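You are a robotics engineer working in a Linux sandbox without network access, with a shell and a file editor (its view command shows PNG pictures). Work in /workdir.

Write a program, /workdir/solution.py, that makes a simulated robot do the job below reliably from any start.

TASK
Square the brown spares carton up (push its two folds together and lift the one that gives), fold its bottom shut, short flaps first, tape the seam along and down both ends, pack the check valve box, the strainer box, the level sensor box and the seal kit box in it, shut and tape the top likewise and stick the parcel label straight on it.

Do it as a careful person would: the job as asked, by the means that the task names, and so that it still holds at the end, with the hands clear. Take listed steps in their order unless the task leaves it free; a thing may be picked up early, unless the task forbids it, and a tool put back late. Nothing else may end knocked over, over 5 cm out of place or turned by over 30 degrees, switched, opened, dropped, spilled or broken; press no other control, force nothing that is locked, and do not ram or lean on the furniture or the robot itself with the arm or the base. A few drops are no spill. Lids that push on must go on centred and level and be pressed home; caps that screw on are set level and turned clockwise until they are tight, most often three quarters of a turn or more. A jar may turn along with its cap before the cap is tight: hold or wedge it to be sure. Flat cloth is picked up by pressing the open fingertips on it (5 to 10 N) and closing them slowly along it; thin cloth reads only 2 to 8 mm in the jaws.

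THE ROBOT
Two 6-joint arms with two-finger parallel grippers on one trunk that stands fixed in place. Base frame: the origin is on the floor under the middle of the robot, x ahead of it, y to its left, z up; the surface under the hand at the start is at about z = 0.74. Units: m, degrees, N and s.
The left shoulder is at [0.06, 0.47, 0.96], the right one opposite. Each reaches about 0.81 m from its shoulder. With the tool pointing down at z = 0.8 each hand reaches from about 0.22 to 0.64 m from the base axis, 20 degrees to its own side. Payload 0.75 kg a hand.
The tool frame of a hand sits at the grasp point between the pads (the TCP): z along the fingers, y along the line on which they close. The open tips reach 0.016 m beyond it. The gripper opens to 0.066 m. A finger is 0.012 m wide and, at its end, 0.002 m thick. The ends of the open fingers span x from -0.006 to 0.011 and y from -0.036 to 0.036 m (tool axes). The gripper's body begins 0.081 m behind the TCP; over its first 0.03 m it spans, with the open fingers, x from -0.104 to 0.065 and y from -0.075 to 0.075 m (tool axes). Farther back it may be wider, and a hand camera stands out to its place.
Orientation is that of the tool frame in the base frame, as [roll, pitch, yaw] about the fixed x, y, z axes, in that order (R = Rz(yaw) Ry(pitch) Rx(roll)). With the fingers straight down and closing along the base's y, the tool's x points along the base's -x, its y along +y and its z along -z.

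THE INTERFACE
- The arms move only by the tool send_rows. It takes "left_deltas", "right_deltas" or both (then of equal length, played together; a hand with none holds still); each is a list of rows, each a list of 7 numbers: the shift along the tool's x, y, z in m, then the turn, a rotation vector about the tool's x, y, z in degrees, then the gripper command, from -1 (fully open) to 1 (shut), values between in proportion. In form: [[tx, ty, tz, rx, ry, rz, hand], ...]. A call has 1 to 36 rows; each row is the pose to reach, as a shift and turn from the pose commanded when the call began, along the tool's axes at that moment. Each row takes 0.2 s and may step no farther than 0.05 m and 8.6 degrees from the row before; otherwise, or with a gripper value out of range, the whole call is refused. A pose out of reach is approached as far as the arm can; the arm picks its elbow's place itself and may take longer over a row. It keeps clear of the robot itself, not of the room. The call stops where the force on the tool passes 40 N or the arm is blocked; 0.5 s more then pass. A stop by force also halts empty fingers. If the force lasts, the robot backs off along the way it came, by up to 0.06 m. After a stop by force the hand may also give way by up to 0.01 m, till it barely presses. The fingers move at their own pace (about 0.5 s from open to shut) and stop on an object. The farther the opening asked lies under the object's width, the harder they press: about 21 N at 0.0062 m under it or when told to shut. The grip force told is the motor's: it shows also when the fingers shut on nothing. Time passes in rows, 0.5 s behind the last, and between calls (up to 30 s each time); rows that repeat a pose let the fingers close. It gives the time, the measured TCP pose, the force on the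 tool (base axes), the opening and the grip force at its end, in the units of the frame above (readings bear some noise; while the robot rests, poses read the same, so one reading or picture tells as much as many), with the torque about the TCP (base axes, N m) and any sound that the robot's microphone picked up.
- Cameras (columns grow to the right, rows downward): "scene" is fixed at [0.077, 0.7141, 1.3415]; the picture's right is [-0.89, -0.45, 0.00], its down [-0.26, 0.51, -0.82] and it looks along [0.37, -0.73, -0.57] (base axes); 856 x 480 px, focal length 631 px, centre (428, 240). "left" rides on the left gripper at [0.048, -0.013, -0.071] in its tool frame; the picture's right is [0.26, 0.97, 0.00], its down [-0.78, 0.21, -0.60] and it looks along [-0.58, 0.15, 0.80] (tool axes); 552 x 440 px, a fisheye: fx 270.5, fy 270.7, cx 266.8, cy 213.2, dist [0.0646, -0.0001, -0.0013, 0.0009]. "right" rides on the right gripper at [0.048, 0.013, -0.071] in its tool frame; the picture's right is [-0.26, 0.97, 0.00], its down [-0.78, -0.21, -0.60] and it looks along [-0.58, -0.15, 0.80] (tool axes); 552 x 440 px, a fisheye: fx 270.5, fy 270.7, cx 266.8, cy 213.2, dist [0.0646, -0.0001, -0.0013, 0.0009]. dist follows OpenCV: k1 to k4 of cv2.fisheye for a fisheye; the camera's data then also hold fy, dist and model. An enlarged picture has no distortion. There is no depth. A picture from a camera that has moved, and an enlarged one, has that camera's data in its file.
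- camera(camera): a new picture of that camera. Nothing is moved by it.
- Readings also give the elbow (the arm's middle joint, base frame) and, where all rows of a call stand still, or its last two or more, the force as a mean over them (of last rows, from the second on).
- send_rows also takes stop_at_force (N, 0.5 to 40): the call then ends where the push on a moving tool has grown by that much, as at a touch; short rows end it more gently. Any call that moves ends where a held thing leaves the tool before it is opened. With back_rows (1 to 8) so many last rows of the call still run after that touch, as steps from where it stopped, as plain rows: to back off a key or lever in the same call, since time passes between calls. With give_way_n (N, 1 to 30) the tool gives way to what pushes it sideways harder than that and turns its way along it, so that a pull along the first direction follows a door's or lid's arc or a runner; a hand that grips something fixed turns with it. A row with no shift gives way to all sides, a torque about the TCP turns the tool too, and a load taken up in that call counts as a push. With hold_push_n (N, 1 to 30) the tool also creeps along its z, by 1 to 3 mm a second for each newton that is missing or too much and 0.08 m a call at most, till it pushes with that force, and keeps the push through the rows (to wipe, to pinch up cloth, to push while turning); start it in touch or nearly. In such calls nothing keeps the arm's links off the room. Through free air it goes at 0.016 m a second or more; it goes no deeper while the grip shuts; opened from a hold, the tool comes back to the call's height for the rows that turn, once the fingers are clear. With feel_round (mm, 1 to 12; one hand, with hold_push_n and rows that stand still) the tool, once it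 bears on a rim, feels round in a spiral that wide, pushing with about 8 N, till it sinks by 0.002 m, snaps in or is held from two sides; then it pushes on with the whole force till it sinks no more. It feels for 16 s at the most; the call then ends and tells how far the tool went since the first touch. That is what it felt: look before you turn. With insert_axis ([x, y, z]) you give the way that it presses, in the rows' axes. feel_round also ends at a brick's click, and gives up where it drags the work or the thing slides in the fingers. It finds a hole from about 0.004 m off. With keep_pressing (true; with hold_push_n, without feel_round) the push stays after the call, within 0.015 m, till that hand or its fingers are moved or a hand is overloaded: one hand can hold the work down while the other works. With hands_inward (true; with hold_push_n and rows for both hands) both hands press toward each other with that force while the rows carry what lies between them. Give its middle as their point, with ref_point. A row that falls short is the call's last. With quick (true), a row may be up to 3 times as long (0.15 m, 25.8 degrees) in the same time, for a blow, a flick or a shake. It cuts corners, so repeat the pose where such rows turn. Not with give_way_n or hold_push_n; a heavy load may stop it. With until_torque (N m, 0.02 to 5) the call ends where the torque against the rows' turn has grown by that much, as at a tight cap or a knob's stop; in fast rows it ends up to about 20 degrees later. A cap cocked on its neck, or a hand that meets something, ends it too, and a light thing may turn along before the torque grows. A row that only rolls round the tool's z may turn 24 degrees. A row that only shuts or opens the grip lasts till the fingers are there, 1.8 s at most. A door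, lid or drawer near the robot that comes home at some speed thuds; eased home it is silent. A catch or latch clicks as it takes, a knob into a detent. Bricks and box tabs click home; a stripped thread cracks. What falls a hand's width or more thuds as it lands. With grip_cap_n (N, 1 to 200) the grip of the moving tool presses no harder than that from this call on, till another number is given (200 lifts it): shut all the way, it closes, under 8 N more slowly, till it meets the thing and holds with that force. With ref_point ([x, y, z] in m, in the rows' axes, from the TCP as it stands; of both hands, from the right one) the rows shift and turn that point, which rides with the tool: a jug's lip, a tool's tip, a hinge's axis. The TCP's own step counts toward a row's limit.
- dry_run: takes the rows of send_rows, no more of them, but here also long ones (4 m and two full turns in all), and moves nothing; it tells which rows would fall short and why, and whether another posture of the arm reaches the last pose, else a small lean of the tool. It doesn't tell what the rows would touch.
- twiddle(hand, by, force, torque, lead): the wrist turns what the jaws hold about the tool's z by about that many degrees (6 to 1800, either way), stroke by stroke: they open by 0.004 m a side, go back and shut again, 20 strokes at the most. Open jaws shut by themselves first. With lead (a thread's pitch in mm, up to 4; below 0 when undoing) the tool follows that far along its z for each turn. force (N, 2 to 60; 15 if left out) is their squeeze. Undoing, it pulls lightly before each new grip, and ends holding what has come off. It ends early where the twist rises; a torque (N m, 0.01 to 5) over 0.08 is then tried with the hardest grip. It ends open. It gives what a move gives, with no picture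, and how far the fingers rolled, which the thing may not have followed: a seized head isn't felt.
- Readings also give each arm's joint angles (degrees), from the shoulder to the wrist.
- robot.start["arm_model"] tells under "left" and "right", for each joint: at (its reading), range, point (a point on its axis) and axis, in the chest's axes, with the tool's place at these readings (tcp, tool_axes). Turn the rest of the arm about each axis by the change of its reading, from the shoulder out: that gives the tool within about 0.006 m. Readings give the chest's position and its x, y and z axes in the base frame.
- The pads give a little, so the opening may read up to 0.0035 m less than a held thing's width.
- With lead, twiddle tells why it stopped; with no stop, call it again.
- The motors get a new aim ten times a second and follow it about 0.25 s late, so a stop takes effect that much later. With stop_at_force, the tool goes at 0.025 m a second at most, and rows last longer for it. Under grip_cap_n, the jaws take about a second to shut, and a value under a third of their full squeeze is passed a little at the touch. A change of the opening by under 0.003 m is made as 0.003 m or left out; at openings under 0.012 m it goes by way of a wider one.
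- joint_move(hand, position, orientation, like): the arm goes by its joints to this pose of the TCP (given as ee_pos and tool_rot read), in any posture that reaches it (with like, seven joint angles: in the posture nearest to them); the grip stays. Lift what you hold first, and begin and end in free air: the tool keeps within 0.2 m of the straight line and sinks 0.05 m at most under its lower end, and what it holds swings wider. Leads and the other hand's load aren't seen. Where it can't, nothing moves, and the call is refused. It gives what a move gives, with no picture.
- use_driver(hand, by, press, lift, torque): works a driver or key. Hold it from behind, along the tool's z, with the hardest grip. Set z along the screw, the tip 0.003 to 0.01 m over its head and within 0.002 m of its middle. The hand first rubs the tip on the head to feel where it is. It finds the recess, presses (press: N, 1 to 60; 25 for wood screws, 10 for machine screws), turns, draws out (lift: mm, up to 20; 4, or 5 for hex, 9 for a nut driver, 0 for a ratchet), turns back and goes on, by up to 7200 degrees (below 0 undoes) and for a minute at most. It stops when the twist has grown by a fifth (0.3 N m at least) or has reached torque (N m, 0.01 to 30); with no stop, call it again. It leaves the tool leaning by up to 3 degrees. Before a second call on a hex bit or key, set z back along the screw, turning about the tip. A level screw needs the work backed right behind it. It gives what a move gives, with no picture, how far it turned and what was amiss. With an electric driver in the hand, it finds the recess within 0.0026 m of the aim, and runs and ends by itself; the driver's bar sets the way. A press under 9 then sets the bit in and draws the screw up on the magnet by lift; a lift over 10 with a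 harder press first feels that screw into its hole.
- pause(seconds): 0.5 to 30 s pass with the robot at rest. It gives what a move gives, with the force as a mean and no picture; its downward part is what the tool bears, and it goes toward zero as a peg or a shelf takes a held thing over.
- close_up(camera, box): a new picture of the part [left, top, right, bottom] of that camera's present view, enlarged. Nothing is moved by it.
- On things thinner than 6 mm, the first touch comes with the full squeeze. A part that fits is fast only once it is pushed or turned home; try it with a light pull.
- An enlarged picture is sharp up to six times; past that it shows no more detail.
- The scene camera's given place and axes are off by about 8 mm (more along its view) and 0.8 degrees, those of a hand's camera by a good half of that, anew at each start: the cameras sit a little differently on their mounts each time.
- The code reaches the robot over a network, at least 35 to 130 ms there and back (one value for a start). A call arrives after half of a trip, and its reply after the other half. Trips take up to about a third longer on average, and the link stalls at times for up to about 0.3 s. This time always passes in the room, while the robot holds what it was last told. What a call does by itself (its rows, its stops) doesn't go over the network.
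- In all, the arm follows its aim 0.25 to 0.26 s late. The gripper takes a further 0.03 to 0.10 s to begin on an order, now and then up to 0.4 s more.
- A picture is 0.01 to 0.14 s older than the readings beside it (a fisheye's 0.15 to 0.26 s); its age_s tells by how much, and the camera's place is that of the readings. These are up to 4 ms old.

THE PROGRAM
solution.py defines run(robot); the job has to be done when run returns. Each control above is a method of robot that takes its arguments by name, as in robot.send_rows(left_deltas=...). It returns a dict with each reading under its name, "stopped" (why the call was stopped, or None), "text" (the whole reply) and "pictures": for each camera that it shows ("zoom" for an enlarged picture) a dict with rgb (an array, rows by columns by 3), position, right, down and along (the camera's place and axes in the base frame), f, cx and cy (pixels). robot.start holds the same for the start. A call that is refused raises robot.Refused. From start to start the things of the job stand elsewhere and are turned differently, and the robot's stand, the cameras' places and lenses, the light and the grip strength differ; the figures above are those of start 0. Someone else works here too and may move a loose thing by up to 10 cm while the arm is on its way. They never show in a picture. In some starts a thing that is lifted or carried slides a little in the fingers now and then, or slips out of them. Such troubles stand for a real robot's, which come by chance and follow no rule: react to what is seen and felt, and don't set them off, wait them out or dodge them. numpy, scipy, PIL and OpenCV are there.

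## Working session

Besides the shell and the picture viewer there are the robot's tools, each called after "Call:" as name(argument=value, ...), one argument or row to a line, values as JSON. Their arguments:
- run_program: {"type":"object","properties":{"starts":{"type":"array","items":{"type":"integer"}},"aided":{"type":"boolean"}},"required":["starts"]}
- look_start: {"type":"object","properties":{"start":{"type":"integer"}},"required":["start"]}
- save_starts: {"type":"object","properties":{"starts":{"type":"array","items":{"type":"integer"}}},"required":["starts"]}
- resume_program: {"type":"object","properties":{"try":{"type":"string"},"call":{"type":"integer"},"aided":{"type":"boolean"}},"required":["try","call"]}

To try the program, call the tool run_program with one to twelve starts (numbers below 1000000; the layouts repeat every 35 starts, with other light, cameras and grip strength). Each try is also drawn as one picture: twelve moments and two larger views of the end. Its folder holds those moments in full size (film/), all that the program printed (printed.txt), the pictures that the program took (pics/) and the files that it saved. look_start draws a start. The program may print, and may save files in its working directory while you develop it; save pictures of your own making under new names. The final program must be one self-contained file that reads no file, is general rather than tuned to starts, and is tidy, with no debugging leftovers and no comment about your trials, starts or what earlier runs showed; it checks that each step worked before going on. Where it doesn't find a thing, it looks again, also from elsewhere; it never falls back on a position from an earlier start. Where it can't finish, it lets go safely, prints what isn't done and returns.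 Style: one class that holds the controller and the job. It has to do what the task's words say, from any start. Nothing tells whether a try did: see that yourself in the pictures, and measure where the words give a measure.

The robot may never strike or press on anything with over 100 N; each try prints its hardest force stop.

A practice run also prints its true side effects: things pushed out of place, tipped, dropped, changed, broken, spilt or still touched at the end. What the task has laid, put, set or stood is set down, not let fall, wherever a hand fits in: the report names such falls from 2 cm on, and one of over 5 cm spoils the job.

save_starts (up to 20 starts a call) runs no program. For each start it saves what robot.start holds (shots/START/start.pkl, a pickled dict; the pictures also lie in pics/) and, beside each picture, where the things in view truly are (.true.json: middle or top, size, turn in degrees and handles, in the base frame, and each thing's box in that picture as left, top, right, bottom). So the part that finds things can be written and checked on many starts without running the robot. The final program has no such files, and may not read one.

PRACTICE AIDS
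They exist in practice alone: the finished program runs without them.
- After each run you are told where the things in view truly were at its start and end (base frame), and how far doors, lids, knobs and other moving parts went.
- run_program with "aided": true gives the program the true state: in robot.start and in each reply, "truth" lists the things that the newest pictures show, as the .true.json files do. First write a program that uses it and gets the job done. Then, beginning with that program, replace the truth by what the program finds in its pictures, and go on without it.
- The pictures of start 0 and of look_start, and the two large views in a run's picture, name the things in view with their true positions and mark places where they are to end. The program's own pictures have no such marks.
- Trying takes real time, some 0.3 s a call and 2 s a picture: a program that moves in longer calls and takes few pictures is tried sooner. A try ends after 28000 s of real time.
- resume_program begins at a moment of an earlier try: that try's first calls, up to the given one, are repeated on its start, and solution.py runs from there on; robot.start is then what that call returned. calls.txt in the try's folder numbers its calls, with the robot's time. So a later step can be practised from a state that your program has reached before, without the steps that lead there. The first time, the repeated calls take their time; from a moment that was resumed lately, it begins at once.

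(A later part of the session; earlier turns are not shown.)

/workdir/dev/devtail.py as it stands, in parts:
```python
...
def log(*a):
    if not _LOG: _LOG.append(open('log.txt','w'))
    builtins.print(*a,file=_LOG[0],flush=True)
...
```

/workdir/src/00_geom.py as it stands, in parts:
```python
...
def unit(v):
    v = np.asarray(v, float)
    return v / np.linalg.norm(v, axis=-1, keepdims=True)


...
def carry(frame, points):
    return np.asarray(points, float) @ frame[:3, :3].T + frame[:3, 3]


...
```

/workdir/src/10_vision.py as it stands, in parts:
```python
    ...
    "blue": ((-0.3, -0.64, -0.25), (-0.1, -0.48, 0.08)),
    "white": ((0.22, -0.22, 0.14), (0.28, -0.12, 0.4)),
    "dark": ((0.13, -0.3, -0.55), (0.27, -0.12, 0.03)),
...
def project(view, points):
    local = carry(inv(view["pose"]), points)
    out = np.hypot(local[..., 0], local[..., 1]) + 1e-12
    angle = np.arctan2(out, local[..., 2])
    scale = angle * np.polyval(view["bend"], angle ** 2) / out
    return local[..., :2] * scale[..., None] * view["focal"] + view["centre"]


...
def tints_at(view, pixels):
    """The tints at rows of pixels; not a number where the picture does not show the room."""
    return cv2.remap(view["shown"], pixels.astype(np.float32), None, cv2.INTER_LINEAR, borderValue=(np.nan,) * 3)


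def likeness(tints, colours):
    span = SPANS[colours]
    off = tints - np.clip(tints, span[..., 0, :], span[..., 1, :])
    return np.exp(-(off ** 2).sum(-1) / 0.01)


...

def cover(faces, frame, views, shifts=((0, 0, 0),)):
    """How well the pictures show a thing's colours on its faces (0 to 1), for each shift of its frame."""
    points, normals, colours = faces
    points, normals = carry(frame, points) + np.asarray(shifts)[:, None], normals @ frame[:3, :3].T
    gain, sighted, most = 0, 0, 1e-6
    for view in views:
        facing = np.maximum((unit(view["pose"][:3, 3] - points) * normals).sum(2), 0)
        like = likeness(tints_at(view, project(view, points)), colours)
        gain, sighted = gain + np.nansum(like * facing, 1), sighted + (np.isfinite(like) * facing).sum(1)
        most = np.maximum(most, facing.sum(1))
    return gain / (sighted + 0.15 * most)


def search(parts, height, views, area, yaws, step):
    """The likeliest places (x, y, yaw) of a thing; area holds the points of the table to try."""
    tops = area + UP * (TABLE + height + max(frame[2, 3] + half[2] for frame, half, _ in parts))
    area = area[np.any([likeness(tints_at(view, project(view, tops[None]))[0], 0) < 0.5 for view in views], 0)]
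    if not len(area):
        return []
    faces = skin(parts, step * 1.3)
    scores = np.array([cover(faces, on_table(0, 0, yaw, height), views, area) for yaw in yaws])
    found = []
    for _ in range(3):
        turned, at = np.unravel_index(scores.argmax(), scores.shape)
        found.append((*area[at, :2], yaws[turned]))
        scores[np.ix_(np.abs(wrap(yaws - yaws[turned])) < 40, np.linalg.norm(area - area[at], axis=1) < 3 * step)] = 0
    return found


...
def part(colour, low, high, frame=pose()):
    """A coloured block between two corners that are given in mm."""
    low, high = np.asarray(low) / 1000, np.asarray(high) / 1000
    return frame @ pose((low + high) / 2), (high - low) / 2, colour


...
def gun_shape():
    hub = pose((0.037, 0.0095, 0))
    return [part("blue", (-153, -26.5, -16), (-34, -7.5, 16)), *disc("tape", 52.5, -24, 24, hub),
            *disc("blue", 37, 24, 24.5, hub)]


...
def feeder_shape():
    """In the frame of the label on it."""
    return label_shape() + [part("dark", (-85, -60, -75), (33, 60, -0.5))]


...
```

```bash
cd /workdir && cat > sub.py <<'E'
def sub(f,a,b,n=1):
    import glob
    f=glob.glob(f'/workdir/src/{f}*')[0] if f[:2].isdigit() else '/workdir/'+f
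    s=open(f).read(); assert s.count(a)>=1,(f,a); open(f,'w').write(s.replace(a,b) if n==0 else s.replace(a,b,n))
def cut(f,a,b,new):
    """replace from the start of a up to (not including) b"""
    import glob
    f=glob.glob(f'/workdir/src/{f}*')[0] if f[:2].isdigit() else '/workdir/'+f
    s=open(f).read(); i=s.index(a); j=s.index(b,i+1) if b else len(s); open(f,'w').write(s[:i]+new+s[j:])
E
python3 - <<'E'
from sub import *
sub('10','part("dark", (-85, -60, -75), (33, 60, -0.5))','part("dark", (-84, -59, -75), (22, 59, -2.5))')
sub('10','''    "white":''','''    "handle": ((-0.3, -0.64, -0.25), (-0.1, -0.48, 0.08)),
    "white":''')
sub('10','part("blue", (-153','part("handle", (-153')
cut('10','def cover(','def search(','''def cover(faces, frame, views, shifts=((0, 0, 0),)):
    """How well the pictures show each of a thing's colours on its faces (0 to 1), for each shift of its frame."""
    points, normals, colours = faces
    points, normals = carry(frame, points) + np.asarray(shifts)[:, None], normals @ frame[:3, :3].T
    groups, gain, sighted, most = colours[:, None] == np.unique(colours), 0, 0, 1e-6
    for view in views:
        facing = np.maximum((unit(view["pose"][:3, 3] - points) * normals).sum(2), 0)
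        like = likeness(tints_at(view, project(view, points)), colours)
        gain, sighted = gain + np.nan_to_num(like * facing) @ groups, sighted + (np.isfinite(like) * facing) @ groups
        most = np.maximum(most, facing @ groups)
    shares = np.maximum((gain + 0.05 * most) / (sighted + 0.15 * most), 0.02)
    return np.exp(np.average(np.log(shares), 1, most ** 0.4))


''')
E
export OMP_NUM_THREADS=1; sed -i 's/ o+=f" table.*$/ pass/; s/^    o+=f" table .*/    o+="\\n   "/' dev/t2.py; (timeout 550 python3 dev/t2.py 0 4 11 19 27 33 > tmp/a.txt 2>&1 &) ; timeout 550 python3 dev/t2.py 2 8 18 21 31 34 | sed -E 's/ [01]s//g'; sleep 15; cat tmp/a.txt| sed -E 's/ [01]s//g'
```

```text
2 |cart 16,-17,6,-2 48/9 cal 2,7,0,0 92 |leaf ? 40/15 |labe -1,1,-0,-0 63/21 |gun -0,1,-1,0 71/25 |chec -1,1,0,2 33/25 |stra -1,-2,-1,0 60/18 |leve -0,-1,-0,0 56/29 |seal -0,-0,-1,-1 31/2
    |chec 0,-0,2,0 44/6 |stra -1,-1,-2,-0 58/0 |seal 1,-2,-1,0 52/6 |labe 0,0,-2,-0 66/0 |labe -1,-1,-3,-0 72/0
8 |cart -4,-10,-5,0 71/31 cal -2,2,0,-0 90 |leaf -0,-4,3,-0 51/33 |labe 0,2,0,0 72/11 |gun -1,0,0,-0 63/28 |chec 0,1,1,1 42/10 |stra -1,-1,1,-3 58/13 |leve -1,-1,1,0 54/23 |seal -0,3,-1,1 47/9
    |gun -1,1,3,-1 63/0 |chec -1,2,0,-1 49/9 |stra -1,-3,0,-1 61/0 |leve -2,-1,-1,-1 62/0 |seal -0,4,0,0 51/5 |labe 0,2,1,0 66/0
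18 |cart 1,-11,-0,-0 77/18 cal -3,3,0,0 84 |leaf -4,-3,0,0 51/26 |labe -1,-1,-0,-1 67/9 |gun -4,6,1,-7 42/29 |chec NO 11/9 |chec NO 20/7 14s |stra 1,-2,1,1 62/23 |leve -2,-0,0,-0 54/20 |seal 0,0,1,-1 49/6
    |stra 1,-2,2,-1 62/0 |leve -0,1,0,0 44/7 |seal 2,-2,1,0 45/8 |labe 0,-3,5,-0 65/0 |labe 2,-3,3,0 64/0
21 |cart -7,4,-2,-0 77/32 cal 0,6,0,-0 92 |leaf 0,1,1,1 61/24 |labe 0,-0,-1,0 66/10 |gun 3,7,1,-9 34/21 2s |chec 2,-3,-0,2 35/14 |stra -0,-0,1,-2 61/15 |leve -2,2,-1,-1 55/20 |seal 0,-0,-0,0 31/5
    |gun 6,1,2,1 59/47 |chec -2,-2,2,1 43/9 |stra 1,-0,-2,0 50/7 |leve -1,0,-2,1 54/8 |seal -0,0,-1,1 53/5 |labe 2,-2,1,0 59/0 |labe 1,-1,-0,-0 62/0
31 |cart -4,4,1,-2 50/22 cal -2,3,0,-0 95 |leaf ? 47/26 |labe -1,-0,-1,-0 75/12 |gun 1,0,-1,1 48/18 |chec -3,-1,0,6 24/11 |stra 0,-2,-0,-1 56/16 |leve 2,1,0,-1 69/9 |seal 1,-1,-0,-1 44/11
    |chec NO 10/6 |stra -0,-1,-0,-0 59/9 |leve 3,-0,-1,-0 57/0 |seal 2,-0,-1,0 37/4 |labe 2,-1,1,-0 56/0 |labe 1,-0,1,-1 51/17
34 |cart -9,-4,-4,0 55/24 cal 3,6,0,-0 95 |leaf 3,-1,-2,0 59/16 |labe -0,1,-1,-1 76/35 |gun 6,-0,-1,1 59/22 2s |chec -3,-0,0,-0 41/12 |stra 1,-1,1,-2 64/19 |leve 0,2,-3,-0 56/18 |seal 1,-1,-1,-1 40/7
    |gun 7,3,3,0 63/0 |chec 2,-2,1,0 42/10 |stra 1,0,-1,-1 61/0 |leve 0,1,-4,-1 51/11 |seal 3,-0,-2,1 52/8 |labe 1,-2,-4,-0 64/0 |labe -1,1,-3,-0 66/0
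0 |cart -10,3,-2,-0 56/7 cal -1,1,0,-0 72 |leaf -4,-2,-2,0 47/15 |labe 1,3,-2,-0 75/18 |gun 0,1,-3,0 65/26 2s |chec -1,-1,0,1 44/15 2s |stra 1,0,1,-1 61/15 2s |leve -3,1,-1,-2 59/21 2s |seal -3,1,-1,-2 38/8
    |chec -1,-1,1,-0 43/5 |stra 1,-0,-2,-0 64/0 |leve -2,1,-2,-1 62/0 |seal -2,-1,0,-0 58/0 |labe -0,1,0,-0 61/0 |labe 1,1,0,-0 65/0
4 |cart 15,-2,6,-1 45/21 cal -6,2,0,-0 94 |leaf -0,-2,0,0 64/25 |labe -2,3,-2,-1 79/4 |gun -1,6,1,-9 44/24 |chec -1,-2,-1,1 45/9 |stra 3,3,-1,0 60/21 |leve 5,-2,-0,-1 65/13 |seal 0,5,-2,0 26/5
    |gun 0,0,1,-0 48/38 |chec 1,-3,0,-0 45/6 |stra 2,4,-2,-1 59/0 |leve 3,-3,-3,-1 57/0 |seal -1,6,-1,-0 53/3 |labe -2,1,-2,-1 74/0 |labe -2,4,-1,-2 64/0
11 |cart 23,3,-0,0 52/8 cal -5,4,0,-0 81 |leaf NO 14/9 |leaf -1,-3,-2,-0 46/14 5s |labe 1,4,4,-1 73/10 |gun -4,0,-2,0 68/22 |chec 2,0,1,0 35/14 |stra -0,-2,1,-2 66/14 |leve 1,-3,0,-2 59/18 |seal 1,-0,0,-1 35/7
    |gun -4,1,-1,0 51/42 |stra -1,-3,0,-1 57/0 |leve 0,-3,-2,-0 48/12 |seal 2,-1,-1,0 49/6 |labe 1,2,1,-1 57/0 |labe -1,6,2,-1 69/0
19 |cart -8,-6,-2,-3 48/21 cal 0,0,0,-0 95 |leaf ? 58/33 |labe -1,-1,-2,-0 76/41 |gun 1,1,-2,0 67/31 |chec -1,-2,-0,0 42/12 |stra -0,-1,1,5 53/10 |leve 1,1,-1,-1 60/20 |seal -1,2,-1,-1 33/8
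    |chec 0,0,3,0 45/13 |stra -0,-0,-0,-1 60/0 |leve 3,1,-2,-0 55/0 |seal 1,2,-0,1 49/3 |labe 1,-1,-1,0 56/0 |labe 0,0,-1,-0 57/0
27 |cart -16,-10,1,-2 69/34 cal 4,4,0,0 92 |leaf -1,1,1,1 51/31 |labe -1,-1,-2,1 82/26 |gun 4,2,0,1 57/22 2s |chec -1,-0,-2,1 46/11 |stra 1,-1,0,-1 61/14 |leve 1,0,-2,1 62/20 |seal 0,1,-1,-1 55/6
    |chec 1,-0,2,1 45/5 |stra 3,1,-0,0 63/0 |leve -0,-0,-2,-0 53/28 |seal 2,2,-1,-0 54/5 |labe 1,-1,-2,0 73/0 |labe 1,1,-1,0 74/0
33 |cart 27,5,2,-3 37/5 cal -1,2,0,0 88 |leaf ? 48/24 |labe -1,3,1,-0 66/23 |gun 1,3,-3,1 63/24 |chec 0,2,0,2 47/7 |stra -2,1,0,-2 67/17 |leve 1,0,2,1 62/21 |seal -0,2,3,1 29/7
    |gun 1,2,-1,-0 52/39 |chec -1,1,2,0 45/5 |stra -2,1,-2,-0 58/0 |leve -1,-1,-2,-0 61/0 |labe -0,1,0,-0 59/0 |labe 1,2,1,-1 58/0
```

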